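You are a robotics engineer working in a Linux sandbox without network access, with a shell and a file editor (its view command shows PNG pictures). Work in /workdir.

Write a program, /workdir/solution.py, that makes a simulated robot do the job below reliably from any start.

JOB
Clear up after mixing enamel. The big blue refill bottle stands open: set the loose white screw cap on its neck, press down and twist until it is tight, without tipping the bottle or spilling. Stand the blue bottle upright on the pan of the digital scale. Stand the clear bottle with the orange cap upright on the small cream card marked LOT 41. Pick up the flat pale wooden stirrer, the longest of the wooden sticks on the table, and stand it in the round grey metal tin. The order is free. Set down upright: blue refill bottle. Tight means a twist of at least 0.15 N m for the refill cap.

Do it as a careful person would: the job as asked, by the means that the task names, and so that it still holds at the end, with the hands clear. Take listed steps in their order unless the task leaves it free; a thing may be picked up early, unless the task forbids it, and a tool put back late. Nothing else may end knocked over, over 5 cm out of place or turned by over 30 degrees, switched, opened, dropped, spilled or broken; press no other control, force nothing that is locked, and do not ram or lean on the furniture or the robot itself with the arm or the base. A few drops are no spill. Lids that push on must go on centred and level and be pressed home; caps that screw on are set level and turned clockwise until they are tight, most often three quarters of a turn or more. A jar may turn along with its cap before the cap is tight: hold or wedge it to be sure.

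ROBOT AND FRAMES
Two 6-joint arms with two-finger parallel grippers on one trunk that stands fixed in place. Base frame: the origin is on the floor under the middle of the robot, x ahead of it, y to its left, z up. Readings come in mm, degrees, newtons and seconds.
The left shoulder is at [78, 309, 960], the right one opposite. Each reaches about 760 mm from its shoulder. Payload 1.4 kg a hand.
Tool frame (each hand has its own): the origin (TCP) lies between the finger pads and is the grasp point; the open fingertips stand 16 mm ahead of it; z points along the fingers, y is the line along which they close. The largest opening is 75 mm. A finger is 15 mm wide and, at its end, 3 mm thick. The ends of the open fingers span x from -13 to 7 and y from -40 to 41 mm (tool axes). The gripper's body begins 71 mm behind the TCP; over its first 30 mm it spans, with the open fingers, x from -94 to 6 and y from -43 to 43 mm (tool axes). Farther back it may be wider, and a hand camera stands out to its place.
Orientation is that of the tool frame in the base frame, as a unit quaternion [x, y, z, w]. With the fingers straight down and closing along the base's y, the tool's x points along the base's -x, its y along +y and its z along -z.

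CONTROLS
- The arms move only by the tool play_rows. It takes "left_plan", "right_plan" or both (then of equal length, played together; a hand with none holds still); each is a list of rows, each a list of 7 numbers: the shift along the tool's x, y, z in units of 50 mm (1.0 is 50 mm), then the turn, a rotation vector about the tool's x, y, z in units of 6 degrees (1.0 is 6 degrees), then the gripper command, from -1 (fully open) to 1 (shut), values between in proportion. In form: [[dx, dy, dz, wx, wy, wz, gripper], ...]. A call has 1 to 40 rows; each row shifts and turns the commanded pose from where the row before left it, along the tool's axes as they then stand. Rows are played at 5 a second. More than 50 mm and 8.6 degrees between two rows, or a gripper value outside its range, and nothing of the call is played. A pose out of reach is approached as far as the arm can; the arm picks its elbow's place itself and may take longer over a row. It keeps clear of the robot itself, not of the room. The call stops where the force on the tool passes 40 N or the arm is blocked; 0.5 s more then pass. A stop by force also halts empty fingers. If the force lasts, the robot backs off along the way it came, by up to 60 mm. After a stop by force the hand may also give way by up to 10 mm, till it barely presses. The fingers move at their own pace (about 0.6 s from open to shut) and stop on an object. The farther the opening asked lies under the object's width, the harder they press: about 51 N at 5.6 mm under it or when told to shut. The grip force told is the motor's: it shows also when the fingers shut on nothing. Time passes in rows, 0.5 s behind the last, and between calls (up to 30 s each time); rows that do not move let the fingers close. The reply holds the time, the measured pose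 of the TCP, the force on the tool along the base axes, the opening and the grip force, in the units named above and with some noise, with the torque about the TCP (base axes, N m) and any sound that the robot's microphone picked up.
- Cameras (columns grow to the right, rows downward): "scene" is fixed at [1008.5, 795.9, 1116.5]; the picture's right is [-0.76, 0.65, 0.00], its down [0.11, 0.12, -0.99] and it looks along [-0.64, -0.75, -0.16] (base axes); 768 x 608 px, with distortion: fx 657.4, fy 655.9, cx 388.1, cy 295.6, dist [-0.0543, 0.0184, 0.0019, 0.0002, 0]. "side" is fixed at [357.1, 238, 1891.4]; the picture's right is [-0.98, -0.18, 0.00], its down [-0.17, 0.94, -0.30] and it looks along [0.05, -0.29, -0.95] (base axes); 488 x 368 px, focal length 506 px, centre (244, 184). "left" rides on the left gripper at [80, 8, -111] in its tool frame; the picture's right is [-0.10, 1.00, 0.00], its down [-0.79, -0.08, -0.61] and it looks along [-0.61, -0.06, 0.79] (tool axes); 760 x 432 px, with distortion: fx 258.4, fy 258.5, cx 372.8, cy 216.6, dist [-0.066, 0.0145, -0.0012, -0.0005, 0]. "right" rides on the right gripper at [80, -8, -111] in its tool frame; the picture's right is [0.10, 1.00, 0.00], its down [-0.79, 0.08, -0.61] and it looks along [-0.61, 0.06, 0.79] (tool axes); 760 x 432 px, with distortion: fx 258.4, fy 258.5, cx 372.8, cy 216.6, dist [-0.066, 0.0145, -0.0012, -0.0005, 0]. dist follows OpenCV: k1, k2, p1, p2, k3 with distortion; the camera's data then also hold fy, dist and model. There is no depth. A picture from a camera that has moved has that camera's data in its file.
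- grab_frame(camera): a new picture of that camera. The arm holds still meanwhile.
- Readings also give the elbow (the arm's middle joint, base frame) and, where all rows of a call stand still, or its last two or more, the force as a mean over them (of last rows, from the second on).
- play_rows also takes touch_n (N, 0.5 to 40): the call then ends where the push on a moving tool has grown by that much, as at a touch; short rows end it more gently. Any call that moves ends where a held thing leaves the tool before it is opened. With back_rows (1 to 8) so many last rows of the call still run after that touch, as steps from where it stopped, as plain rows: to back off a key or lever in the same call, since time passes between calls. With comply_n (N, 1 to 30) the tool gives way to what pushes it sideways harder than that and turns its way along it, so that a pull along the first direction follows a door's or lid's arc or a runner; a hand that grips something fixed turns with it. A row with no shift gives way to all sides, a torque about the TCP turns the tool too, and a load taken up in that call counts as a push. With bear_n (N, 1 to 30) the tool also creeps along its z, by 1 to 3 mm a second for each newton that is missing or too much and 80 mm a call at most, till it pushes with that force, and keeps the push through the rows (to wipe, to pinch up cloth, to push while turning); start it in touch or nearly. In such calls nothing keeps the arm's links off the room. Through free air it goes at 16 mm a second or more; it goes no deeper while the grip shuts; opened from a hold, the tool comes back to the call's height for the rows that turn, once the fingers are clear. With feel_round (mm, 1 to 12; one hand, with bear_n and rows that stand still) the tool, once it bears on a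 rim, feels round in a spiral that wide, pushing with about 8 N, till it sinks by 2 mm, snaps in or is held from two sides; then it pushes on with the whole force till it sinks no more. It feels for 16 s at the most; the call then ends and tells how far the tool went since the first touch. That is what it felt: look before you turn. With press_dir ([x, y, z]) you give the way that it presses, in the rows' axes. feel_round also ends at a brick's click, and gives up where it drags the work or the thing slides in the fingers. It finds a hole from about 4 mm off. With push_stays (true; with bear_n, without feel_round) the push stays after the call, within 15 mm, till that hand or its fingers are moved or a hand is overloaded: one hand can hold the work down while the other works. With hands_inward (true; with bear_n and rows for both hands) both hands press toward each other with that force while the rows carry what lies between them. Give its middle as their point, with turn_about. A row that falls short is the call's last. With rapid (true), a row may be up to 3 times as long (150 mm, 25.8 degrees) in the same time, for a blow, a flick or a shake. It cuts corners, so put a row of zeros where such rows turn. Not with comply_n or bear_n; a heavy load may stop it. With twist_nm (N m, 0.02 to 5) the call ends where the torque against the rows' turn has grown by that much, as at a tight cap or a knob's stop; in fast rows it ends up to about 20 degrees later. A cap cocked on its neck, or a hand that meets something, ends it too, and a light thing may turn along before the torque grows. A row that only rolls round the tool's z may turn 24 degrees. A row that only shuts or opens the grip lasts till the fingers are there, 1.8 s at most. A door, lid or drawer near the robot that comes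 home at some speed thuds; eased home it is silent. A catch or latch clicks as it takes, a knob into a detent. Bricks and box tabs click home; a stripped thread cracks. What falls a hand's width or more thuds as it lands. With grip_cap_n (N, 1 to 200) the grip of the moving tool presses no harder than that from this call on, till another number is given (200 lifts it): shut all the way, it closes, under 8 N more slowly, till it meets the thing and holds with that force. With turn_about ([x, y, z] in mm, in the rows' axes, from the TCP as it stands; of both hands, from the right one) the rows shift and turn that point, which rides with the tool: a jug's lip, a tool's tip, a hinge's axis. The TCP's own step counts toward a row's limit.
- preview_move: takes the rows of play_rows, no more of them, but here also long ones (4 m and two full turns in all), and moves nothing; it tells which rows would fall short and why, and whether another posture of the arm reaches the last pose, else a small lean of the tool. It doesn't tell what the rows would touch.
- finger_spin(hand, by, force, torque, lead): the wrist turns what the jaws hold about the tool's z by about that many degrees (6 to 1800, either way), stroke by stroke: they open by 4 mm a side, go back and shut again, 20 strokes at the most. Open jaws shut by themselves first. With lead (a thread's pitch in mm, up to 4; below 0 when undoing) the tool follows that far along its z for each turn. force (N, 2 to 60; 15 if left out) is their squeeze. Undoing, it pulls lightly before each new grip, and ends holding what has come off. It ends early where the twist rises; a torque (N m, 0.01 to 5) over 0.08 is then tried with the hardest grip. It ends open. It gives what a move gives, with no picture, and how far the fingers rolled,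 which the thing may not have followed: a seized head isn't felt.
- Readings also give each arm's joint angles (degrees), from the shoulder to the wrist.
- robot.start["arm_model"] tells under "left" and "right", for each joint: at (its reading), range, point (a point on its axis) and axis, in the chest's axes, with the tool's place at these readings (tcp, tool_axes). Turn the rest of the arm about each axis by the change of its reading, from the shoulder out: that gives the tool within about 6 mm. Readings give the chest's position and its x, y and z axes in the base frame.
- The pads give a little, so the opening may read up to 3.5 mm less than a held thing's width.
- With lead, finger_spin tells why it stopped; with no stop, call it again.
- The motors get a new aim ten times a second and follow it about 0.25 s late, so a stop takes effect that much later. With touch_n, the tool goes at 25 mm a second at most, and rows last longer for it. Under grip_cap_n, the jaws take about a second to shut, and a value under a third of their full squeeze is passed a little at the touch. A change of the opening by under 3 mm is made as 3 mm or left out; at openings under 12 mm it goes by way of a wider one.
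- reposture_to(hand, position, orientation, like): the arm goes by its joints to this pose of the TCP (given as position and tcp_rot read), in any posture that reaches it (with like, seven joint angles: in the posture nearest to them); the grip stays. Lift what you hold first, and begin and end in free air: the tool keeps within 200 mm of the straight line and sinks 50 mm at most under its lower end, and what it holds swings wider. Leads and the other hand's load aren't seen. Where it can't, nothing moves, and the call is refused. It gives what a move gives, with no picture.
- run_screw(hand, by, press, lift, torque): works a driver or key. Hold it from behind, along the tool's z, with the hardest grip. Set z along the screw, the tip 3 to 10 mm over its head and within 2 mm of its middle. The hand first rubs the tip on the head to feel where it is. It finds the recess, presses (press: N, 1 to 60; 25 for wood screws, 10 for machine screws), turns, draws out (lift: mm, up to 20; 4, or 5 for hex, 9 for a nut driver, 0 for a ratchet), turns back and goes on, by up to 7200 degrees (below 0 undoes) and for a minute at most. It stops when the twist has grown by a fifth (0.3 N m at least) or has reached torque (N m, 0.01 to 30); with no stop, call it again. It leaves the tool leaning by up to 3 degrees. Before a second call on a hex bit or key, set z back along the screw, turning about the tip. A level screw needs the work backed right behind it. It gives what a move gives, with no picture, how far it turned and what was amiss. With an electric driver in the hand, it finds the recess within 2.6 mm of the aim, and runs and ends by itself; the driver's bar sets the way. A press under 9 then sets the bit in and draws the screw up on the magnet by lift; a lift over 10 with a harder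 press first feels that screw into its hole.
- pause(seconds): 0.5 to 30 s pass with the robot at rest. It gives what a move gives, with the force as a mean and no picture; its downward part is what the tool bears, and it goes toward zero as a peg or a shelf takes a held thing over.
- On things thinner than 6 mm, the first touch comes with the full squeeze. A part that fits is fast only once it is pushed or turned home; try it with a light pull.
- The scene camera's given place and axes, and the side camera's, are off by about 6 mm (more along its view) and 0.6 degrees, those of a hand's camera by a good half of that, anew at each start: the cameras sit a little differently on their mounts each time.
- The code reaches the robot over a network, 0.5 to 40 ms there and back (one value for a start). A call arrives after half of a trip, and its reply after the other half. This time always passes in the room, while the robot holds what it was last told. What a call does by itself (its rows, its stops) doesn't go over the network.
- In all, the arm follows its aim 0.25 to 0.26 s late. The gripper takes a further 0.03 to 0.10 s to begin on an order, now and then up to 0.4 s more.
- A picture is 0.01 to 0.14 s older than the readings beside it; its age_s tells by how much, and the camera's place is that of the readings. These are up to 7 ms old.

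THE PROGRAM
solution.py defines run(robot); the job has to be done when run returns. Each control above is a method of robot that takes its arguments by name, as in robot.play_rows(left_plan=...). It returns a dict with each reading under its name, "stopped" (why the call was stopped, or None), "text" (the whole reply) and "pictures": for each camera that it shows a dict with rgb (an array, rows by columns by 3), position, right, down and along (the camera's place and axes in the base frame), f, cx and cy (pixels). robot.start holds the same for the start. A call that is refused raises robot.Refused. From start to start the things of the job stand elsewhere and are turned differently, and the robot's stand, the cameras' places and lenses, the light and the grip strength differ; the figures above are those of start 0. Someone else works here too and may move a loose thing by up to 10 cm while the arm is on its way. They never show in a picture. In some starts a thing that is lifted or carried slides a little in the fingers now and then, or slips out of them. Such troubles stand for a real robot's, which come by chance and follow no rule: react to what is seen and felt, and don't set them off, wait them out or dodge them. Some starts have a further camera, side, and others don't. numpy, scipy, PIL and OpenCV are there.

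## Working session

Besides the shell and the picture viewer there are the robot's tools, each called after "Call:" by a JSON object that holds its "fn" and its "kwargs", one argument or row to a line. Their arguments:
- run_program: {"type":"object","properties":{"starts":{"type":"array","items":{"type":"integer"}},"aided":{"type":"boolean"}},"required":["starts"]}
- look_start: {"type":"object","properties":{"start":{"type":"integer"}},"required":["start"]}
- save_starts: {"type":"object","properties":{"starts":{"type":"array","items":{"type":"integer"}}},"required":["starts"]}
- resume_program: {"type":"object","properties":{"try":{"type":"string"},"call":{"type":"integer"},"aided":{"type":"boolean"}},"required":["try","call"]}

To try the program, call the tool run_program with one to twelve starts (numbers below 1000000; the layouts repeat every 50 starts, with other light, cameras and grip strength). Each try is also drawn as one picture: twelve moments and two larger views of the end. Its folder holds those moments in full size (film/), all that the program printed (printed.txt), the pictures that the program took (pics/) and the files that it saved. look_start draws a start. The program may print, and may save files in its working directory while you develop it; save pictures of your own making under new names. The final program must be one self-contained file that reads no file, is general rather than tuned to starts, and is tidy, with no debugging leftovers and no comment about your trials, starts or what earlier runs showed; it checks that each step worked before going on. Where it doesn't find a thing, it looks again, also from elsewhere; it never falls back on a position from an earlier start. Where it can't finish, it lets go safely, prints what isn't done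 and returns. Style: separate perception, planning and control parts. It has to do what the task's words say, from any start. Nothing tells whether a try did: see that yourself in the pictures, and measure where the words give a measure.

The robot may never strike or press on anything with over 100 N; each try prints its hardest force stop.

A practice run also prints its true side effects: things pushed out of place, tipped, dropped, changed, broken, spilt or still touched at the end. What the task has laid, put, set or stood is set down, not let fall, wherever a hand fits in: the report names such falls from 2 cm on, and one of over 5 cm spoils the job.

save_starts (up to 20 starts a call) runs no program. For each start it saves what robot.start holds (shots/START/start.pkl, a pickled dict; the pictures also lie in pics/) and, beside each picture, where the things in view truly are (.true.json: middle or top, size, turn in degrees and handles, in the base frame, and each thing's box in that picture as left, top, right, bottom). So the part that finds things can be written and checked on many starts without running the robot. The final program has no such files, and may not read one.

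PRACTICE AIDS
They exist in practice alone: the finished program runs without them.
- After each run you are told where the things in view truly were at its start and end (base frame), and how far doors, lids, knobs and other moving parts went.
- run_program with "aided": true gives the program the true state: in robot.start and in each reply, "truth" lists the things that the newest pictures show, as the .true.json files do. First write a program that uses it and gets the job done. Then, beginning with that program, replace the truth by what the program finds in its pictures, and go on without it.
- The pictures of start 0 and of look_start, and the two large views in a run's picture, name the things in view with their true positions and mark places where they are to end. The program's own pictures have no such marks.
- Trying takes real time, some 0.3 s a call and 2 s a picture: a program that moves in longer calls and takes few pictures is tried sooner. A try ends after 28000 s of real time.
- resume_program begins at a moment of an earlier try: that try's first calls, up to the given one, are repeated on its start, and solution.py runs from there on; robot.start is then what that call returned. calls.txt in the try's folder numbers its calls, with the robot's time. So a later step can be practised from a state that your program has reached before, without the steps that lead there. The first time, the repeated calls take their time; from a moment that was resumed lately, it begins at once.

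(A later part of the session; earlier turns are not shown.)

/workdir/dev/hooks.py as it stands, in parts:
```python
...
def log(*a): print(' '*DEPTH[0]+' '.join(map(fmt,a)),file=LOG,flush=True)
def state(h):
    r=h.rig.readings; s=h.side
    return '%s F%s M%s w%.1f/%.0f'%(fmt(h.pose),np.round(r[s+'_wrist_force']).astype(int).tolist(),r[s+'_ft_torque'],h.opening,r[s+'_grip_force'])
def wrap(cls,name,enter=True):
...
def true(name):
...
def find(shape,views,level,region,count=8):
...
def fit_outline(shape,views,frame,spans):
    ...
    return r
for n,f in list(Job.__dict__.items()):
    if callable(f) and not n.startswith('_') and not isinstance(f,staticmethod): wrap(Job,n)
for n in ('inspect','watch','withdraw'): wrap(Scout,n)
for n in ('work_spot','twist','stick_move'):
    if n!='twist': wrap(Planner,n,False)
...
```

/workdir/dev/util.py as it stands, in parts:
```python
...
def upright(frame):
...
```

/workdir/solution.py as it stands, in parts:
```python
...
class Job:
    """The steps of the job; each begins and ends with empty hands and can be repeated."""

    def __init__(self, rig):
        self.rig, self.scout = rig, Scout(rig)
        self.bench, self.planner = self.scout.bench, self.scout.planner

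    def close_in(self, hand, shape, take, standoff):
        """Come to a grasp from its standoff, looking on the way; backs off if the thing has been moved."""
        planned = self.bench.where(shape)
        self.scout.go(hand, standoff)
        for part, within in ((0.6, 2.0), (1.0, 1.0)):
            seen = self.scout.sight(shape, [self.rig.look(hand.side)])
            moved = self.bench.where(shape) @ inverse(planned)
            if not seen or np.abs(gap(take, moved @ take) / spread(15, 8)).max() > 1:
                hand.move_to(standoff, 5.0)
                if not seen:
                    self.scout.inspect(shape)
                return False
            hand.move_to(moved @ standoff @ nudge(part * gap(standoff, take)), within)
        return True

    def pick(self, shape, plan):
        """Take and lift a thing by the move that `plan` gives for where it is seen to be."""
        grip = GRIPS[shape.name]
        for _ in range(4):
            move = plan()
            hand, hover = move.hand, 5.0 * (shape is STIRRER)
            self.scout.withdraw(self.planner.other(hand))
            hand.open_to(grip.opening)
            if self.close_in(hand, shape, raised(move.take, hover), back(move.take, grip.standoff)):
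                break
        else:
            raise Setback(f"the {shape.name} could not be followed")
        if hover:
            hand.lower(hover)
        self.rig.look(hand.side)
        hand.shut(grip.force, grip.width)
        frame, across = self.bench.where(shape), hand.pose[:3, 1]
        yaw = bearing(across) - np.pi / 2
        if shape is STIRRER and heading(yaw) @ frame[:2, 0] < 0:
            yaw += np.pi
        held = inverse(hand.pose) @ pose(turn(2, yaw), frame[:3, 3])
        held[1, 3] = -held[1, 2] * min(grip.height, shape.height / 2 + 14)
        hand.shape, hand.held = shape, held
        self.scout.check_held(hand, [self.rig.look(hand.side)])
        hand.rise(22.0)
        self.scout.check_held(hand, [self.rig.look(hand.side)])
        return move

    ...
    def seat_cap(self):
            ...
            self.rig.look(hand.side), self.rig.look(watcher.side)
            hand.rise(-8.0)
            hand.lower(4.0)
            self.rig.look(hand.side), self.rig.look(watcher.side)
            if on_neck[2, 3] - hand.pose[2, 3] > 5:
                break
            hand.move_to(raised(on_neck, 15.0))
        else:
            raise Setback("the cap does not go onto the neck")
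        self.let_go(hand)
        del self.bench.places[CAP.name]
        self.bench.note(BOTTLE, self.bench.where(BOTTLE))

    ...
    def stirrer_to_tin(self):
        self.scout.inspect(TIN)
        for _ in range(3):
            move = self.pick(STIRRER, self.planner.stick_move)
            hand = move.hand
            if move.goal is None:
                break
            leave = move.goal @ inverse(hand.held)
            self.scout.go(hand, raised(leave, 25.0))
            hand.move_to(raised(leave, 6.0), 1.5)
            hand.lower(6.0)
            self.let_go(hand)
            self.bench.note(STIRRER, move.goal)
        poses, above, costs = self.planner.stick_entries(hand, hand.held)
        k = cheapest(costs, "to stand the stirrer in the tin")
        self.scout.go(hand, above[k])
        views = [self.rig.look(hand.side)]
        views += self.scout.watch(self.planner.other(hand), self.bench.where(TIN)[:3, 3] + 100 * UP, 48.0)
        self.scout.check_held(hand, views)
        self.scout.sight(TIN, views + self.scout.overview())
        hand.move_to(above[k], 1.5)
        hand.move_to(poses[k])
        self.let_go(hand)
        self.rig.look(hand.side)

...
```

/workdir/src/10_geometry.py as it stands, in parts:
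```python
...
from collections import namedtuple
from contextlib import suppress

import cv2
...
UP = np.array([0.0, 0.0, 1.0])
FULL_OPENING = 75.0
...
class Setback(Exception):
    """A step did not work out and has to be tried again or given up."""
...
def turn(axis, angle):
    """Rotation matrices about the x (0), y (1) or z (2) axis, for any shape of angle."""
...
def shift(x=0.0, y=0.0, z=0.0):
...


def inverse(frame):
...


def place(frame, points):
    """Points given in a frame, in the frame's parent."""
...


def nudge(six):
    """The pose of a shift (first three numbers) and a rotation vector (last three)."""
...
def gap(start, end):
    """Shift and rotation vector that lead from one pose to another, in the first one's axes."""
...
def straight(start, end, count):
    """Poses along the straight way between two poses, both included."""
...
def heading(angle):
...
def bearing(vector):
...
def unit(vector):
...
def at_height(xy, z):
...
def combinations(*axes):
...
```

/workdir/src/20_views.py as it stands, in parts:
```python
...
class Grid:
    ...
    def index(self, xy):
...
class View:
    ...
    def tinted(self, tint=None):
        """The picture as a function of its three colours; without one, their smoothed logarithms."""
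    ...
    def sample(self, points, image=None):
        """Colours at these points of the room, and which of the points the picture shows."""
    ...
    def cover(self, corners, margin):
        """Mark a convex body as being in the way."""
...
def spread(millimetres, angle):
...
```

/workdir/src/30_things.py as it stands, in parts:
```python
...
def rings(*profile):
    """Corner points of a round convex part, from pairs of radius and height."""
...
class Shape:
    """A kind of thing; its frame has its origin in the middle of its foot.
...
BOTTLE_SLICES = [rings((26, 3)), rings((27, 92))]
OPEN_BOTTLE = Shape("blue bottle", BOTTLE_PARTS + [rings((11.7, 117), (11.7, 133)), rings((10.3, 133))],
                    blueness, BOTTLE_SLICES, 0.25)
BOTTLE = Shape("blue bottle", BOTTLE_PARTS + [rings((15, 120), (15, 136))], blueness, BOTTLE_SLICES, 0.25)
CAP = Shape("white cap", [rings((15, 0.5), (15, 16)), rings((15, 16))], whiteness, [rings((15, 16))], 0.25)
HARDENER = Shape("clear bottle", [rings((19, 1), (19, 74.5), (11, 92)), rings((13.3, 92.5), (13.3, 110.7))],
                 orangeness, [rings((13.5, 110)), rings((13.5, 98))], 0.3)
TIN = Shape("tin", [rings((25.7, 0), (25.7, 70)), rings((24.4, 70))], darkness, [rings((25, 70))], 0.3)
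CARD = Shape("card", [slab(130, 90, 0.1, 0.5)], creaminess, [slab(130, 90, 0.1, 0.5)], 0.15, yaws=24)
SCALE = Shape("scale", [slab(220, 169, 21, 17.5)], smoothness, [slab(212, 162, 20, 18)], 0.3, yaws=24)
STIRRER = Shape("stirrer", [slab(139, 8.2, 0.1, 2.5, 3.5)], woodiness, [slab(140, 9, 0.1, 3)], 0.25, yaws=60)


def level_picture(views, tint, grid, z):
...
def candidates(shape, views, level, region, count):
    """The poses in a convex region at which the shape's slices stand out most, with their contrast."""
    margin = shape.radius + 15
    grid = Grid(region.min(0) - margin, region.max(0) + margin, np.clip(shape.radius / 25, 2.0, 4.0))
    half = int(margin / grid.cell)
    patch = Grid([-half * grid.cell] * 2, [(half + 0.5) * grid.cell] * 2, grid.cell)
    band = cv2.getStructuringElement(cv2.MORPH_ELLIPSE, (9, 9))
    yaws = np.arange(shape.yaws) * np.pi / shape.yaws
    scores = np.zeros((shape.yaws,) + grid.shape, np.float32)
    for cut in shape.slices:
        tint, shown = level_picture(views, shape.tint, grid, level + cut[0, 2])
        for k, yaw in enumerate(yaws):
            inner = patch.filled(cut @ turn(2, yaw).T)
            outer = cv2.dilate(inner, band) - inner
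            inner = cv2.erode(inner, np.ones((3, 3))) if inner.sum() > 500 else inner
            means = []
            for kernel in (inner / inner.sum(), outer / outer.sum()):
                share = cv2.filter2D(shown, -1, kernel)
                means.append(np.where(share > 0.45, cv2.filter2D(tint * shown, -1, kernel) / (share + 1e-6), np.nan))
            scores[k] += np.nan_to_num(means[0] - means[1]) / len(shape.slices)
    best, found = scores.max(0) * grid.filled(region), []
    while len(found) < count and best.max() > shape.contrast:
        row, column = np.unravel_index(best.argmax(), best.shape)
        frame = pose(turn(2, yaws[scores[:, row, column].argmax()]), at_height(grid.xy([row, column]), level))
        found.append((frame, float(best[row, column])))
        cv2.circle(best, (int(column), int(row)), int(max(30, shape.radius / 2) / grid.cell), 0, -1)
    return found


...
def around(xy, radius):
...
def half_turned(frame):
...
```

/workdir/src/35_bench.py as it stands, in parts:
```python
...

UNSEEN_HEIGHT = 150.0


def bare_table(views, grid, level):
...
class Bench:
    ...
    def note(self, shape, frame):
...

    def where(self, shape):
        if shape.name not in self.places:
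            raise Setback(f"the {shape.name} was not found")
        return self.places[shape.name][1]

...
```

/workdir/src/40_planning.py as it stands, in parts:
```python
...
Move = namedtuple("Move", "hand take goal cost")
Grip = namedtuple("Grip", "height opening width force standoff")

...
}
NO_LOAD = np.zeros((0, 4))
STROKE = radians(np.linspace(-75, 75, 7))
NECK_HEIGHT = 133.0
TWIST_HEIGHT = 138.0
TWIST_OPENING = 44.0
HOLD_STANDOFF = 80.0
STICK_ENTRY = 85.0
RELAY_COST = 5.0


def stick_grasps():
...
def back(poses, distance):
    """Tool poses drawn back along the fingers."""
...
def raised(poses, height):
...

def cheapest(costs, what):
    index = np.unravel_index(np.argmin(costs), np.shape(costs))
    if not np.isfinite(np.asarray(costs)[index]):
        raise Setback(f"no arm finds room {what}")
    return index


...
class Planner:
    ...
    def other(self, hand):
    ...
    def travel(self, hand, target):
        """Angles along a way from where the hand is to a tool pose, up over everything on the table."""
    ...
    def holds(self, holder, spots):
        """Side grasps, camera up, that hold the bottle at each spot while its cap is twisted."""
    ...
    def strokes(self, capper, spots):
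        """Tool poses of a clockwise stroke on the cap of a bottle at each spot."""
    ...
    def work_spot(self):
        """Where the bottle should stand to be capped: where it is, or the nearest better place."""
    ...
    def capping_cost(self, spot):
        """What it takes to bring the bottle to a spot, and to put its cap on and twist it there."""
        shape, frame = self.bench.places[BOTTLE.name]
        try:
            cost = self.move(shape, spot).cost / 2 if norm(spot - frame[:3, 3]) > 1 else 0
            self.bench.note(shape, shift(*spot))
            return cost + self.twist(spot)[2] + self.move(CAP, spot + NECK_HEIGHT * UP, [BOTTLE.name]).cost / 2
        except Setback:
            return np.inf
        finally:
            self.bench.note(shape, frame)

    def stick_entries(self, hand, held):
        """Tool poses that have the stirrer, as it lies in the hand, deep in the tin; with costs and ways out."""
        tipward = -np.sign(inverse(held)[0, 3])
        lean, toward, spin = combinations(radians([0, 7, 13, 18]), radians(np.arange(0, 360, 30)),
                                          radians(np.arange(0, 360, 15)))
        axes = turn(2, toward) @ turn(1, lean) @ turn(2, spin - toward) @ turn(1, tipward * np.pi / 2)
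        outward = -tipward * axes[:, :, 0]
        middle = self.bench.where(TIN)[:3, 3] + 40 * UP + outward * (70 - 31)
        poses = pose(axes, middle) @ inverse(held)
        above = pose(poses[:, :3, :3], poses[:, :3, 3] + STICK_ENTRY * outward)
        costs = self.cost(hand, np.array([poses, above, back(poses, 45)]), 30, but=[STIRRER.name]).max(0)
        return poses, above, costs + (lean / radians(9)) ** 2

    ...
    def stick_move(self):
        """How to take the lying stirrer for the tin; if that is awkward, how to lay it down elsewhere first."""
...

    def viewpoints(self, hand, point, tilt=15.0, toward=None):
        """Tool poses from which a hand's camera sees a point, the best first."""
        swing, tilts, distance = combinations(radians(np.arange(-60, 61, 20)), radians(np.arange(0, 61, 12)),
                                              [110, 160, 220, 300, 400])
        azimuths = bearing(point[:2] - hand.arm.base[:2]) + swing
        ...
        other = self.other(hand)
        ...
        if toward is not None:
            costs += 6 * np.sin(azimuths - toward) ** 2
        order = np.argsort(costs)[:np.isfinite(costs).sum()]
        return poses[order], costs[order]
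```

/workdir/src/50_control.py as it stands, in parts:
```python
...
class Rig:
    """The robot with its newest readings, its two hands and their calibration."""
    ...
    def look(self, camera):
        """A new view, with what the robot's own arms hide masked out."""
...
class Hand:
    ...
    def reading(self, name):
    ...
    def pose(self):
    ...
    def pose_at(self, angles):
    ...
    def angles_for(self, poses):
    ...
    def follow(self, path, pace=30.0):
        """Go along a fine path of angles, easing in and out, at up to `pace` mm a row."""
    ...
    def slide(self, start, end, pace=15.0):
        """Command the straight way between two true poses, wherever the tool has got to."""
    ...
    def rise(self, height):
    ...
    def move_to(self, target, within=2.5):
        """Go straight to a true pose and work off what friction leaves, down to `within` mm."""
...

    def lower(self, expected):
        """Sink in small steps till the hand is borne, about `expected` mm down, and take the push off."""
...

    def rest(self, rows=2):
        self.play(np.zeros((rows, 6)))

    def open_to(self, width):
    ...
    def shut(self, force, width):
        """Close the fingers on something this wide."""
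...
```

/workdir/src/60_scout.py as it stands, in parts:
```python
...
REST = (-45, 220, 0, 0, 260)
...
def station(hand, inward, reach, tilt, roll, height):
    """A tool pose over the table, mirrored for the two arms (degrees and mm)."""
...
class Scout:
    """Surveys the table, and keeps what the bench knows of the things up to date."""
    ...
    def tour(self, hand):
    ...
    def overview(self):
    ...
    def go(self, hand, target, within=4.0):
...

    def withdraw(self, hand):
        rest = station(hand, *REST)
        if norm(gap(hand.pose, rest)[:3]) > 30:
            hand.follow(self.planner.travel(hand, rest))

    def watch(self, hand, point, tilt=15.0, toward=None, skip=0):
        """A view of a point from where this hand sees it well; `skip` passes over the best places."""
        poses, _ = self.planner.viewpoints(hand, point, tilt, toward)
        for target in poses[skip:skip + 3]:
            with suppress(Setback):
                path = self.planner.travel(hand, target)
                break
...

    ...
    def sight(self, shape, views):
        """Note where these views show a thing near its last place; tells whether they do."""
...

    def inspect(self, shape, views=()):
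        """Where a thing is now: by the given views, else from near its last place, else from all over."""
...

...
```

View /workdir/view/a.png

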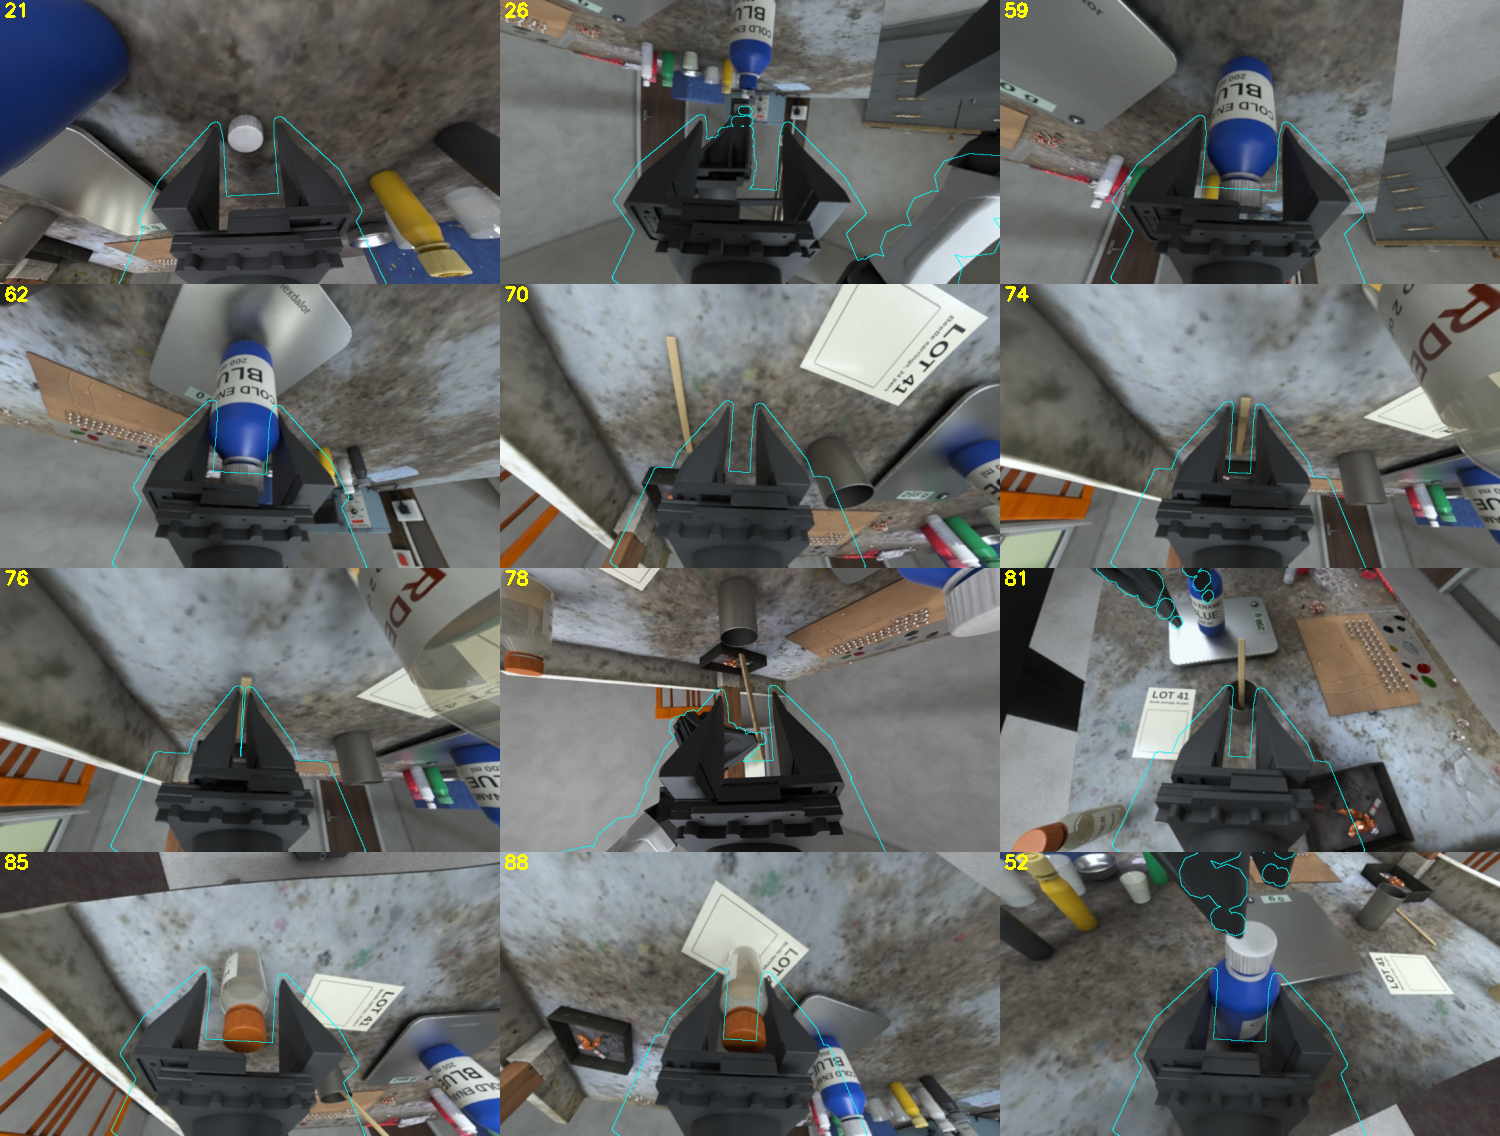

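```bash
cd /workdir && python3 - <<'P'
def sub(f,a,b):
    s=open(f).read(); assert s.count(a)==1,(f,a,s.count(a)); open(f,'w').write(s.replace(a,b))
def between(f,a,b,new):
    s=open(f).read(); i=s.index(a); j=s.index(b,i) if b else len(s); open(f,'w').write(s[:i]+new+s[j:])
sub('src/10_geometry.py','from contextlib import suppress\n','from contextlib import contextmanager, suppress\nfrom itertools import permutations\n')
f='src/30_things.py'
between(f,"            means = []\n","    best, found = scores","""            kernels = inner / inner.sum(), outer / outer.sum()
            shares = [np.maximum(cv2.filter2D(shown, -1, kernel), 1e-3) for kernel in kernels]
            within, without = (cv2.filter2D(tint * shown, -1, kernel) / share for kernel, share in zip(kernels, shares))
            scores[k] += (within - without) * shares[0] ** 0.4 * (np.minimum(*shares) > 0.4) / len(shape.slices)
""")
sub(f,"blueness, BOTTLE_SLICES, 0.25)\nBOTTLE =","blueness, BOTTLE_SLICES, 0.18)\nBOTTLE =")
sub(f,"blueness, BOTTLE_SLICES, 0.25)\nCAP","blueness, BOTTLE_SLICES, 0.18)\nCAP")
sub(f,"0.25, yaws=60)\n",'0.25, yaws=60)\nSTANDING_STIRRER = Shape("stirrer", [rings((48, 0), (48, 125))], woodiness, [], 0.25)\n')
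open(f,'a').write('''

def stirrer_in_tin(tin, views):
    """How well a wooden stick that leans out of the tin stands out in the worst of these views."""
    toward, lean = combinations(radians(np.arange(0, 360, 4)), radians([18, 23, 28, 33]))
    along = at_height(heading(toward) * np.sin(lean)[:, None], np.cos(lean))
    rim = tin[:3, 3] + at_height(22 * heading(toward), TIN.height)
    points = rim[:, None] + along[:, None] * np.arange(10, 56, 3)[:, None]
    contrasts = []
    for view in views:
        aside = 10 * unit(np.cross(points - view.eye, along[:, None]))
        wood, shown = view.sample(np.array([points, points + aside, points - aside]), view.tinted(woodiness))
        step = np.where(shown.all(0), wood[0] - wood[1:].mean(0), 0)
        contrasts.append(step.sum(1) / np.maximum(shown.all(0).sum(1), 8))
    return float(np.mean(contrasts, 0).max())
''')
sub(f,"in the worst of these views","in these views")
f='src/35_bench.py'
sub(f,"    def where(self, shape):",'''    @contextmanager
    def supposing(self):
        """Whatever is noted meanwhile is forgotten afterwards."""
        places = dict(self.places)
        try:
            yield
        finally:
            self.places = places

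    def goal(self, shape):
        """Where the foot of a thing is to stand in the end."""
        base, point = GOALS[shape.name]
        return place(self.where(base), point)

    def where(self, shape):''')
sub(f,"UNSEEN_HEIGHT = 150.0\n","UNSEEN_HEIGHT = 150.0\nGOALS = {BOTTLE.name: (SCALE, (-18, 0, 18)), HARDENER.name: (CARD, (0, 0, 0.5)), STIRRER.name: (TIN, (0, 0, 3))}\n")
f='src/40_planning.py'
between(f,"        shape, frame = self.bench.places[BOTTLE.name]\n        try:","    def stick_entries",'''        with self.bench.supposing(), suppress(Setback):
            cost = self.move(BOTTLE, spot).cost / 2 if norm(spot - self.bench.where(BOTTLE)[:3, 3]) > 1 else 0
            self.bench.note(BOTTLE, shift(*spot))
            return cost + self.twist(spot)[2] + self.move(CAP, spot + NECK_HEIGHT * UP, [BOTTLE.name]).cost / 2
        return np.inf

''')
sub(f,"    def viewpoints(",'''    def order(self, shapes):
        """The order in which these things, being put away, are least in each other's way."""
        def cost(order):
            total = 0.0
            with self.bench.supposing(), suppress(Setback):
                for shape in order:
                    goal = self.bench.goal(shape)
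                    total += (self.stick_move() if shape is STIRRER else self.move(shape, goal)).cost
                    self.bench.note(STANDING_STIRRER if shape is STIRRER else shape, shift(*goal))
                return total
            return np.inf

        return min(permutations(shapes), key=cost)

    def viewpoints(''')
sub(f,"""        order = np.argsort(costs)[:np.isfinite(costs).sum()]
        return poses[order], costs[order]""","""        return poses[np.argsort(costs)[:np.isfinite(costs).sum()]]""")
f='src/50_control.py'
between(f,"    def lower(","    def rest(",'''    def lower(self, target):
        """Sink through a true pose in small steps till the hand is borne; returns how far above it that is."""
        heights = [self.pose[2, 3] - target[2, 3]]
        while heights[-1] > -25:
            miss = gap(self.pose, raised(target, heights[-1]))
            self.slide(self.pose, raised(self.pose @ nudge(0.6 * miss * (norm(miss[:3]) > 0.4)), -3.0))
            heights.append(self.pose[2, 3] - target[2, 3])
            patience = 4 if heights[0] - heights[-1] > 3 else 7
            if len(heights) > patience and heights[-1 - patience] - heights[-1] < 2:
                self.rise(9.0)
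                return heights[-1]
        raise Setback("nothing bears the hand where it should")

''')
f='src/60_scout.py'
sub(f,"        poses, _ = self.planner.viewpoints(hand, point, tilt, toward)\n        for target in poses[skip:skip + 3]:","        for target in self.planner.viewpoints(hand, point, tilt, toward)[skip:skip + 4]:")
between(f,"    def withdraw(","    def watch(",'''    def withdraw(self, hand):
        rest = station(hand, *REST)
        if norm(gap(hand.pose, rest)[:3]) > 30:
            try:
                path = self.planner.travel(hand, rest)
            except Setback:
                hand.rise(max(rest[2, 3] - 60 - hand.pose[2, 3], 10))
                path = np.linspace(hand.angles, hand.angles_for(rest), 40)
            hand.follow(path)

''')
between(f,"    def inspect(",None,'''    def confirm(self, shape, views):
        """Correct a thing's place by its outline; tells whether the views show it there."""
        frame, clarity, seen = fit_outline(shape, views, self.bench.where(shape), np.array([6, 6, 0, 0, 0, 0]))
        if clarity > 0.16 and seen > 0.15:
            self.bench.note(shape, frame)
        return clarity > 0.16 and seen > 0.15

    def inspect(self, shape, views=()):
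        """Where a thing is now: by the given views, else from near its last place, else from all over."""
        views, free = list(views), [hand for hand in self.hands if hand.command < 1]
        if views and self.sight(shape, views):
            return self.bench.where(shape)
        if shape.name in self.bench.places:
            point = self.bench.where(shape)[:3, 3] + shape.height / 2 * UP
            free.sort(key=lambda hand: norm(hand.arm.base - point))
            for hand, skip in [(hand, skip) for skip in (0, 8) for hand in free]:
                views += self.watch(hand, point, skip=skip)
                if views and self.sight(shape, views):
                    return self.bench.where(shape)
        for hand in free:
            self.withdraw(hand)
        views = self.overview() + [view for hand in free * (len(free) == 2) for view in self.tour(hand)]
        if not self.spot(shape, views, self.bench.level, self.bench.top):
            raise Setback(f"the {shape.name} was not found")
        return self.bench.where(shape)

    def check_held(self, hand, views):
        """Note it if a held thing has slid in the fingers, and mask it out in these views."""
        believed = hand.pose @ hand.held
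        frame, clarity, _ = fit_outline(hand.shape, views, believed, np.array([10, 1, 10, 0, radians(8), 0]))
        slid = norm(place(frame, hand.shape.points) - place(believed, hand.shape.points), axis=1).max()
        if clarity > 0.2 and slid > GRIPS[hand.shape.name].slack:
            hand.held = inverse(hand.pose) @ frame
        for view in views:
            view.cover(place(hand.pose @ hand.held, hand.shape.points), 1)

    def cap_on_bottle(self, views):
        """Whether these views show the cap sitting on the bottle's neck."""
        seat = self.bench.where(BOTTLE)[:3, 3] + SEAT_HEIGHT * UP
        cap = find(CAP, views, seat[2], around(seat, 8), 1)
        return cap is not None and norm(cap[:3, 3] - seat) < 4
''')
f='src/40_planning.py'
between(f,'Grip = namedtuple','NO_LOAD =','''Grip = namedtuple("Grip", "height opening width force standoff slack")

GRIPS = {
    BOTTLE.name: Grip(height=80, opening=75, width=55, force=28, standoff=105, slack=5.0),
    HARDENER.name: Grip(height=60, opening=68, width=37, force=22, standoff=95, slack=5.0),
    CAP.name: Grip(height=16, opening=52, width=28.5, force=25, standoff=70, slack=1.5),
    STIRRER.name: Grip(height=0, opening=32, width=8, force=30, standoff=70, slack=4.0),
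}
''')
sub(f,"NECK_HEIGHT = 133.0\n","NECK_HEIGHT = 133.0\nSEAT_HEIGHT = 123.5\n")
sub(f,"back(poses, 45)]), 30,","back(poses, 45)]), 32,")
P
cat > src/70_job.py <<'E'
# ======================================================================================
# Control: taking, carrying and setting down
# ======================================================================================

class Handler:
    """Moves single things, looking before each grasp and before each set-down."""

    def __init__(self, rig):
        self.rig, self.scout = rig, Scout(rig)
        self.bench, self.planner = self.scout.bench, self.scout.planner

    def close_in(self, hand, shape, take, standoff):
        """Come to a grasp from its standoff, looking on the way; backs off if the thing has been moved."""
        planned = self.bench.where(shape)
        self.scout.go(hand, standoff)
        for part, check in ((0.6, self.scout.sight), (1.0, self.scout.sight), (None, self.scout.confirm)):
            seen = check(shape, [self.rig.look(hand.side)])
            moved = self.bench.where(shape) @ inverse(planned)
            if not seen or np.abs(gap(take, moved @ take) / spread(12, 8)).max() > 1:
                hand.move_to(standoff, 5.0)
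                self.scout.inspect(shape)
                return False
            if part:
                hand.move_to(moved @ standoff @ nudge(part * gap(standoff, take)), 3.5 - 2.5 * part)
        return True

    def pick(self, shape, plan):
        """Take and lift a thing by the move that `plan` gives for where it is seen to be."""
        grip, hover = GRIPS[shape.name], 8.0 * (shape is STIRRER)
        for _ in range(4):
            move = plan()
            hand = move.hand
            self.scout.withdraw(self.planner.other(hand))
            hand.open_to(grip.opening)
            if self.close_in(hand, shape, raised(move.take, hover), back(move.take, grip.standoff)):
                break
        else:
            raise Setback(f"the {shape.name} does not stay where it was seen")
        if hover:
            hand.lower(raised(hand.pose, -hover))
        hand.shut(grip.force, grip.width)
        hand.shape, hand.held = shape, between_fingers(hand.pose, shape, self.bench.where(shape))
        hand.rise(28.0)
        return move

    def carry(self, hand, goal, onto=()):
        """Carry a round thing, upright, to a little above a point."""
        leave = self.planner.leave(hand, goal, onto)
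        path = self.planner.carry(hand, leave)
        hand.slide(hand.pose, hand.pose_at(path[0]))
        hand.follow(path, 18.0)
        hand.move_to(raised(leave, 20.0))

    def let_go(self, hand):
        grip = GRIPS[hand.shape.name]
        hand.open_to(grip.opening)
        hand.slide(hand.pose, back(hand.pose, grip.standoff + 12))

    def set_down(self, hand, frame):
        """Lower a held thing, from a little above, into this pose, and leave it there."""
        shape, leave = hand.shape, frame @ inverse(hand.held)
        hand.move_to(raised(leave, 16.0))
        hand.lower(leave)
        self.bench.note(shape, frame)
        self.let_go(hand)
        if norm(self.scout.inspect(shape, [self.rig.look(hand.side)])[:3, 3] - frame[:3, 3]) > 20:
            raise Setback(f"the {shape.name} is not where it was set down")

    def lay(self, hand, frame):
        """Lay the held stirrer on the table."""
        self.scout.go(hand, raised(frame @ inverse(hand.held), 25.0))
        self.set_down(hand, frame)

    def stand(self, shape, goal_of, base=None):
        """Stand a bottle at the point that `goal_of` gives; `base` is the thing that it is to stand on."""
        hand = self.pick(shape, lambda: self.planner.move(shape, goal_of(shape))).hand
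        watcher = self.planner.other(hand)
        for _ in range(3):
            goal = goal_of(shape)
            self.carry(hand, goal)
            views = self.scout.watch(watcher, goal + 30 * UP, 30.0, bearing(hand.pose[:2, 1]))
            views.append(self.rig.look(hand.side))
            self.scout.check_held(hand, views)
            if base:
                self.scout.inspect(base, views)
            self.scout.withdraw(watcher)
            if norm(goal_of(shape) - goal) < 8:
                return self.set_down(hand, upright(hand.pose @ hand.held, goal))
        raise Setback(f"the {base.name} does not stay where it was seen")

    def recover(self):
        """Put back what a hand still holds, open the hands and take them away."""
        for hand in sorted(self.rig.hands.values(), key=lambda hand: -hand.pose[2, 3]):
            if hand.shape and abs(hand.opening - GRIPS[hand.shape.name].width) < 4:
                with suppress(Setback):
                    self.put_back(hand)
            with suppress(Setback):
                if hand.command == 1:
                    hand.open_to(min(hand.opening + 45, FULL_OPENING))
                hand.rise(np.clip(self.bench.level + 180 - hand.pose[2, 3], 0.1, 90))
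            with suppress(Setback):
                self.scout.withdraw(hand)

    def put_back(self, hand):
        frame = self.bench.where(hand.shape)
        if hand.shape is STIRRER:
            return self.lay(hand, frame)
        hand.rise(15.0)
        self.carry(hand, frame[:3, 3], [BOTTLE.name] * (hand.shape is CAP))
        self.set_down(hand, upright(hand.pose @ hand.held, frame[:3, 3]))


# ======================================================================================
# Control: the job
# ======================================================================================

class Job(Handler):
    """The steps of the job; each begins and ends with empty hands and can be repeated."""

    def neck(self):
        return self.bench.where(BOTTLE)[:3, 3] + NECK_HEIGHT * UP

    def seat_cap(self):
        """Set the loose cap level on the neck, so that it slides down to its thread."""
        self.scout.inspect(CAP)
        hand = self.pick(CAP, lambda: self.planner.move(CAP, self.neck(), [BOTTLE.name])).hand
        watcher, aimed = self.planner.other(hand), np.zeros(3)
        for attempt in range(10):
            if norm(self.neck() - aimed) > 6:
                aimed = self.neck()
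                self.scout.withdraw(watcher)
                self.carry(hand, aimed, [BOTTLE.name])
                self.scout.watch(watcher, aimed, 42.0, bearing(hand.pose[:2, 1]))
            views = [self.rig.look(hand.side), self.rig.look(watcher.side)]
            self.scout.check_held(hand, views)
            self.scout.inspect(OPEN_BOTTLE, views)
            if norm(self.neck() - aimed) > 6:
                continue
            probe = at_height(0.35 * max(attempt - 1, 0) ** 0.7 * heading(2.4 * attempt), SEAT_HEIGHT - NECK_HEIGHT)
            seated = upright(hand.pose @ hand.held, self.neck() + probe) @ inverse(hand.held)
            hand.move_to(raised(seated, 28.0), 1.0)
            if hand.lower(seated) < 4:
                break
            hand.move_to(raised(seated, 30.0))
        else:
            raise Setback("the cap does not go onto the neck")
        self.let_go(hand)
        del self.bench.places[CAP.name]
        if not self.scout.cap_on_bottle([self.rig.look(hand.side), self.rig.look(watcher.side)]):
            raise Setback("the cap does not sit on the neck")

    def hold_bottle(self):
        """Grip the bottle from the side; returns the hand that is to twist and the one that holds."""
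        for _ in range(3):
            capper, hold, _ = self.planner.twist(self.bench.where(BOTTLE)[:3, 3])
            holder = self.planner.other(capper)
            self.scout.withdraw(capper)
            holder.open_to(FULL_OPENING)
            if self.close_in(holder, BOTTLE, hold, raised(hold, HOLD_STANDOFF)):
                holder.shut(30, GRIPS[BOTTLE.name].width)
                return capper, holder
        raise Setback("the blue bottle does not stay where it was seen")

    def stroke(self, capper, holder):
        """Grip the cap, press it down and turn it clockwise once; tells whether it got tight."""
        def twist():
            return (capper.reading("ft_torque")[2] - holder.reading("ft_torque")[2]) / 2

        views = [self.rig.look(capper.side), self.rig.look(holder.side)]
        cap = fit_outline(CAP, views, self.bench.where(BOTTLE) @ shift(z=SEAT_HEIGHT - 1), spread(5, 0))[0]
        first, *_, last = self.planner.strokes(capper, at_height(cap[None, :2, 3], self.bench.level))[0]
        capper.move_to(raised(first, 22.0))
        capper.move_to(first, 1.2)
        capper.shut(38, GRIPS[CAP.name].width)
        capper.rise(-16.0)
        poses, k, tight = straight(first, last, 30), 0, False
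        while k < 30 and not tight:
            step = min(1 if twist() > 0.2 else 2, 30 - k)
            capper.slide(poses[k], poses[k + step], 30.0)
            k, tight = k + step, twist() > TIGHT_TWIST
        capper.rise(14.0)
        capper.open_to(TWIST_OPENING)
        capper.move_to(raised(poses[k], 40.0), 4.0)
        if not tight:
            capper.slide(capper.pose, raised(first, 40.0), 35.0)
        return tight

    def tighten_cap(self):
        capper, holder = self.hold_bottle()
        capper.open_to(TWIST_OPENING)
        self.scout.go(capper, raised(self.planner.strokes(capper, self.bench.where(BOTTLE)[None, :3, 3])[0, 0], 40.0))
        if not any(self.stroke(capper, holder) for _ in range(6)):
            raise Setback("the cap does not get tight")
        views = [self.rig.look(capper.side), self.rig.look(holder.side)]
        cap = fit_outline(CAP, views, self.bench.where(BOTTLE) @ shift(z=SEAT_HEIGHT - 1), spread(4, 5) * [1, 1, 1, 1, 1, 0])[0]
        self.scout.withdraw(capper)
        holder.open_to(FULL_OPENING)
        holder.rise(HOLD_STANDOFF + 12)
        self.scout.withdraw(holder)
        if cap[2, 3] - self.bench.level > SEAT_HEIGHT + 2:
            raise Setback("the cap is jammed high on the neck")

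    def close_bottle(self):
        near = self.scout.inspect(OPEN_BOTTLE)[:3, 3]
        looker = min(self.rig.hands.values(), key=lambda hand: norm(hand.pose[:3, 3] - near))
        capped = self.scout.cap_on_bottle([self.rig.look(looker.side)])
        shape = BOTTLE if capped else OPEN_BOTTLE
        if capped:
            self.bench.places.pop(CAP.name, None)
        elif CAP.name not in self.bench.places:
            self.scout.inspect(CAP)
        spot = self.planner.work_spot()
        if norm(spot - near) > 1:
            self.stand(shape, lambda _: spot)
        if not capped:
            self.seat_cap()
        self.tighten_cap()

    def stirrer_to_tin(self):
        for _ in range(3):
            move = self.pick(STIRRER, self.planner.stick_move)
            if move.goal is None:
                break
            self.lay(move.hand, move.goal)
        else:
            raise Setback("the stirrer does not come to lie where it can be taken for the tin")
        hand, watcher = move.hand, self.planner.other(move.hand)
        for _ in range(4):
            tin, held = self.bench.where(TIN), hand.held
            entries, above, costs = self.planner.stick_entries(hand, held)
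            best = cheapest(costs, "to stand the stirrer in the tin")
            self.scout.withdraw(watcher)
            self.scout.go(hand, above[best], 2.5)
            views = self.scout.watch(watcher, tin[:3, 3] + 110 * UP, 45.0, bearing(hand.pose[:2, 1]))
            views += [self.rig.look(hand.side)]
            self.scout.check_held(hand, views)
            self.scout.inspect(TIN, views + self.scout.overview())
            if hand.held is held and norm(self.bench.where(TIN) - tin) < 5:
                break
        else:
            raise Setback("the stirrer does not come to point into the tin")
        hand.move_to(entries[best])
        self.let_go(hand)
        if stirrer_in_tin(self.bench.where(TIN), [self.rig.look(hand.side), self.rig.look(watcher.side)]) < 0.1:
            raise Setback("the stirrer does not stand in the tin")
        self.bench.note(STANDING_STIRRER, self.bench.where(TIN))

    def put_away(self, shape):
        base = GOALS[shape.name][0]
        self.scout.inspect(base)
        if shape is STIRRER:
            self.stirrer_to_tin()
        else:
            self.stand(shape, self.bench.goal, base)

    def attempt(self, step, *arguments):
        """Try a step; after a setback, the hands are freed. Tells whether it worked."""
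        try:
            step(*arguments)
            return True
        except Setback as setback:
            print(f"Setback: {setback}")
            self.recover()
            return False

    def run(self):
        closed, left = False, [BOTTLE, STIRRER, HARDENER]
        for _ in range(2):
            closed = closed or self.attempt(self.close_bottle)
            for shape in self.planner.order([shape for shape in left if closed or shape is not BOTTLE]):
                if self.attempt(self.put_away, shape):
                    left.remove(shape)
        self.recover()
        print("left", closed, [shape.name for shape in left])


def run(robot):
    Job(Rig(robot)).run()
E
python3 - <<'P'
def sub(f,a,b):
    s=open(f).read(); assert s.count(a)==1,(f,a,s.count(a)); open(f,'w').write(s.replace(a,b))
f='/workdir/src/40_planning.py'
sub(f,"RELAY_COST = 5.0\n","RELAY_COST = 5.0\nTIGHT_TWIST = 0.4\n")
sub(f,"def cheapest(",'''def upright(frame, foot):
    """A thing's pose, set level and shifted so that its foot is at this point."""
    return pose(turn(2, bearing(frame[:2, 1]) - np.pi / 2), foot)


def between_fingers(tool, shape, frame):
    """The pose in the tool frame of a thing that the fingers have centred and squared up."""
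    squared = upright(tool, frame[:3, 3])
    held = inverse(tool) @ (half_turned(squared) if squared[:3, 0] @ frame[:3, 0] < 0 else squared)
    held[1, 3] = -held[1, 2] * GRIPS[shape.name].height
    return held


def cheapest(''')
sub(f,"""            return cost + self.twist(spot)[2] + self.move(CAP, spot + NECK_HEIGHT * UP, [BOTTLE.name]).cost / 2
""","""            if CAP.name in self.bench.places:
                cost += self.move(CAP, spot + NECK_HEIGHT * UP, [BOTTLE.name]).cost / 2
            return cost + self.twist(spot)[2]
""")
f='/workdir/dev/hooks.py'
sub(f,"""for n,f in list(Job.__dict__.items()):
    if callable(f) and not n.startswith('_') and not isinstance(f,staticmethod): wrap(Job,n)""","""for C in (Handler,Job):
  for n,f in list(C.__dict__.items()):
    if callable(f) and not n.startswith('_') and n not in ('neck','attempt','run'): wrap(C,n)
_sit=stirrer_in_tin
def stirrer_in_tin(t,v):
    r=_sit(t,v); log('in_tin',v,r,[_sit(t,[x]) for x in v],true('stirrer')); return r""")
sub(f,"('work_spot','twist','stick_move')","('work_spot','order','stick_move')")
P
./build.sh dev/hooks.py
```

```text
(no output)
```

Call:
{"fn": "run_program", "kwargs": {
  "starts": [0,1,6,14,26,29],
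  "aided": true
}}

```text
start 0: the program ran to its end; ended at 597 s after 377 calls; force stops 0; side effects: none; picture: runs/019_start0/film.png
truly, at the start (base frame, mm): blue refill bottle middle [446.0, 132.0, 826.0], turned -4.0 degrees; digital scale pan top [612.0, -20.0, 778.0], turned 90.0 degrees; hardener bottle middle [378.0, -255.0, 814.0], turned -133.0 degrees; lot card middle [416.0, -76.0, 760.0], turned 148.0 degrees; wooden stirrer middle [620.0, -330.0, 762.0], turned 90.0 degrees; stick tin middle [659.0, -176.0, 795.0], turned -31.0 degrees; bottle cap middle [378.0, -255.0, 864.0], turned -133.0 degrees; bottle cap middle [665.0, 380.0, 852.0], turned 90.0 degrees
truly, at the end (base frame, mm): blue refill bottle middle [616.0, -25.0, 844.0], turned -11.0 degrees; digital scale pan top [612.0, -20.0, 778.0], turned 90.0 degrees; hardener bottle middle [417.0, -74.0, 815.0], turned -108.0 degrees; lot card middle [416.0, -76.0, 760.0], turned 148.0 degrees; wooden stirrer middle [643.0, -185.0, 833.0], turned -18.0 degrees; stick tin middle [659.0, -176.0, 795.0], turned -31.0 degrees
truly, parts that move: digital scale tare button slides from 0 (shut) to 2 (open) mm: -0 at the start, -0 to -0 on the way, -0 at the end; spray button slides from 0 (shut) to 5 (open) mm: -0 at the start, -0 to -0 on the way, -0 at the end
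left True []

start 1: the simulator could not run this start; take another

start 6: the simulator could not run this start; take another

start 14: the program ran to its end; ended at 583 s after 392 calls; force stops 0; side effects: none; picture: runs/019_start14/film.png
truly, at the start (base frame, mm): blue refill bottle middle [324.0, 180.0, 826.0], turned 68.0 degrees; digital scale pan top [512.0, 30.0, 778.0], turned 90.0 degrees; hardener bottle middle [265.0, -258.0, 814.0], turned 157.0 degrees; lot card middle [314.0, -42.0, 760.0], turned 123.0 degrees; wooden stirrer middle [520.0, -280.0, 762.0], turned 90.0 degrees; stick tin middle [543.0, -241.0, 795.0], turned 96.0 degrees; bottle cap middle [265.0, -258.0, 864.0], turned 157.0 degrees; digital scale middle [530.0, 30.0, 769.0], turned 90.0 degrees; refill cap middle [490.0, 240.0, 768.0], turned 90.0 degrees; digital scale tare button middle [616.0, 85.0, 779.0], slid to -0.0 (shut 0.0, open 2.0)
truly, at the end (base frame, mm): blue refill bottle middle [514.0, 27.0, 844.0], turned 46.0 degrees; digital scale pan top [512.0, 30.0, 778.0], turned 90.0 degrees; hardener bottle middle [313.0, -43.0, 815.0], turned -169.0 degrees; lot card middle [314.0, -42.0, 760.0], turned 123.0 degrees; wooden stirrer middle [540.0, -239.0, 834.0], turned -150.0 degrees; stick tin middle [543.0, -241.0, 795.0], turned 96.0 degrees
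truly, parts that move: digital scale tare button slides from 0 (shut) to 2 (open) mm: -0 at the start, -0 to -0 on the way, -0 at the end; spray button slides from 0 (shut) to 5 (open) mm: -0 at the start, -0 to -0 on the way, -0 at the end
left True []

start 26: the program ran to its end; ended at 663 s after 461 calls; force stops 0; side effects: none; picture: runs/019_start26/film.png
truly, at the start (base frame, mm): blue refill bottle middle [293.0, 70.0, 826.0], turned 124.0 degrees; digital scale pan top [512.0, -20.0, 778.0], turned 90.0 degrees; hardener bottle middle [360.0, -289.0, 814.0], turned 171.0 degrees; lot card middle [332.0, -102.0, 760.0], turned -158.0 degrees; wooden stirrer middle [520.0, -330.0, 762.0], turned 90.0 degrees; stick tin middle [594.0, -211.0, 795.0], turned 145.0 degrees; bottle cap middle [360.0, -289.0, 864.0], turned 171.0 degrees; refill cap middle [490.0, 190.0, 768.0], turned 90.0 degrees; digital scale middle [530.0, -20.0, 769.0], turned 90.0 degrees; digital scale tare button middle [616.0, 35.0, 779.0], slid to -0.0 (shut 0.0, open 2.0)
truly, at the end (base frame, mm): blue refill bottle middle [515.0, -21.0, 844.0], turned 133.0 degrees; digital scale pan top [512.0, -20.0, 778.0], turned 90.0 degrees; hardener bottle middle [331.0, -101.0, 815.0], turned -154.0 degrees; lot card middle [332.0, -102.0, 760.0], turned -158.0 degrees; wooden stirrer middle [591.0, -227.0, 824.0], turned 171.0 degrees; stick tin middle [594.0, -211.0, 795.0], turned 145.0 degrees; bottle cap middle [565.0, 380.0, 852.0], turned 90.0 degrees; bottle cap middle [331.0, -101.0, 865.0], turned -154.0 degrees; black enamel bottle middle [565.0, 380.0, 808.0], turned 90.0 degrees; bottle cap middle [625.0, 435.0, 852.0], turned 90.0 degrees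; bottle cap middle [620.0, 325.0, 852.0], turned 90.0 degrees
truly, parts that move: digital scale tare button slides from 0 (shut) to 2 (open) mm: -0 at the start, -0 to -0 on the way, -0 at the end; spray button slides from 0 (shut) to 5 (open) mm: -0 at the start, -0 to -0 on the way, -0 at the end
left True []

start 29: the program ran to its end; ended at 598 s after 360 calls; force stops 0; side effects: none; picture: runs/019_start29/film.png
truly, at the start (base frame, mm): blue refill bottle middle [395.0, -119.0, 826.0], turned 167.0 degrees; digital scale pan top [419.0, -376.0, 778.0], turned 45.0 degrees; hardener bottle middle [202.0, -419.0, 814.0], turned -84.0 degrees; lot card middle [229.0, -290.0, 760.0], turned 134.0 degrees; wooden stirrer middle [205.0, -601.0, 762.0], turned 45.0 degrees; stick tin middle [335.0, -594.0, 795.0], turned -88.0 degrees; bottle cap middle [202.0, -419.0, 864.0], turned -84.0 degrees; digital scale middle [431.0, -389.0, 769.0], turned 45.0 degrees; digital scale tare button middle [531.0, -411.0, 779.0], slid to -0.0 (shut 0.0, open 2.0); refill cap middle [552.0, -212.0, 768.0], turned 45.0 degrees
truly, at the end (base frame, mm): blue refill bottle middle [417.0, -376.0, 844.0], turned 127.0 degrees; digital scale pan top [419.0, -376.0, 778.0], turned 45.0 degrees; hardener bottle middle [231.0, -291.0, 815.0], turned -41.0 degrees; lot card middle [229.0, -290.0, 760.0], turned 134.0 degrees; wooden stirrer middle [332.0, -610.0, 824.0], turned 169.0 degrees; stick tin middle [335.0, -594.0, 795.0], turned -88.0 degrees; bottle cap middle [231.0, -291.0, 865.0], turned -41.0 degrees; refill cap middle [417.0, -376.0, 906.0], turned 113.0 degrees; digital scale middle [431.0, -389.0, 769.0], turned 45.0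 degrees; cigarette butt middle [236.0, -718.0, 767.0], turned -65.0 degrees; lump of char middle [252.0, -740.0, 767.0], turned 45.0 degrees; digital scale tare button middle [531.0, -411.0, 779.0], slid to -0.0 (shut 0.0, open 2.0); black ashtray middle [260.0, -760.0, 774.0], turned 44.0 degrees; twisted foil scrap middle [255.0, -768.0, 768.0], turned 45.0 degrees; twisted foil scrap middle [243.0, -784.0, 769.0], turned 45.0 degrees; twisted foil scrap middle [261.0, -804.0, 768.0], turned 45.0 degrees
truly, parts that move: digital scale tare button slides from 0 (shut) to 2 (open) mm: -0 at the start, -0 to -0 on the way, -0 at the end; spray button slides from 0 (shut) to 5 (open) mm: -0 at the start, -0 to -0 on the way, -0 at the end
left True []
```

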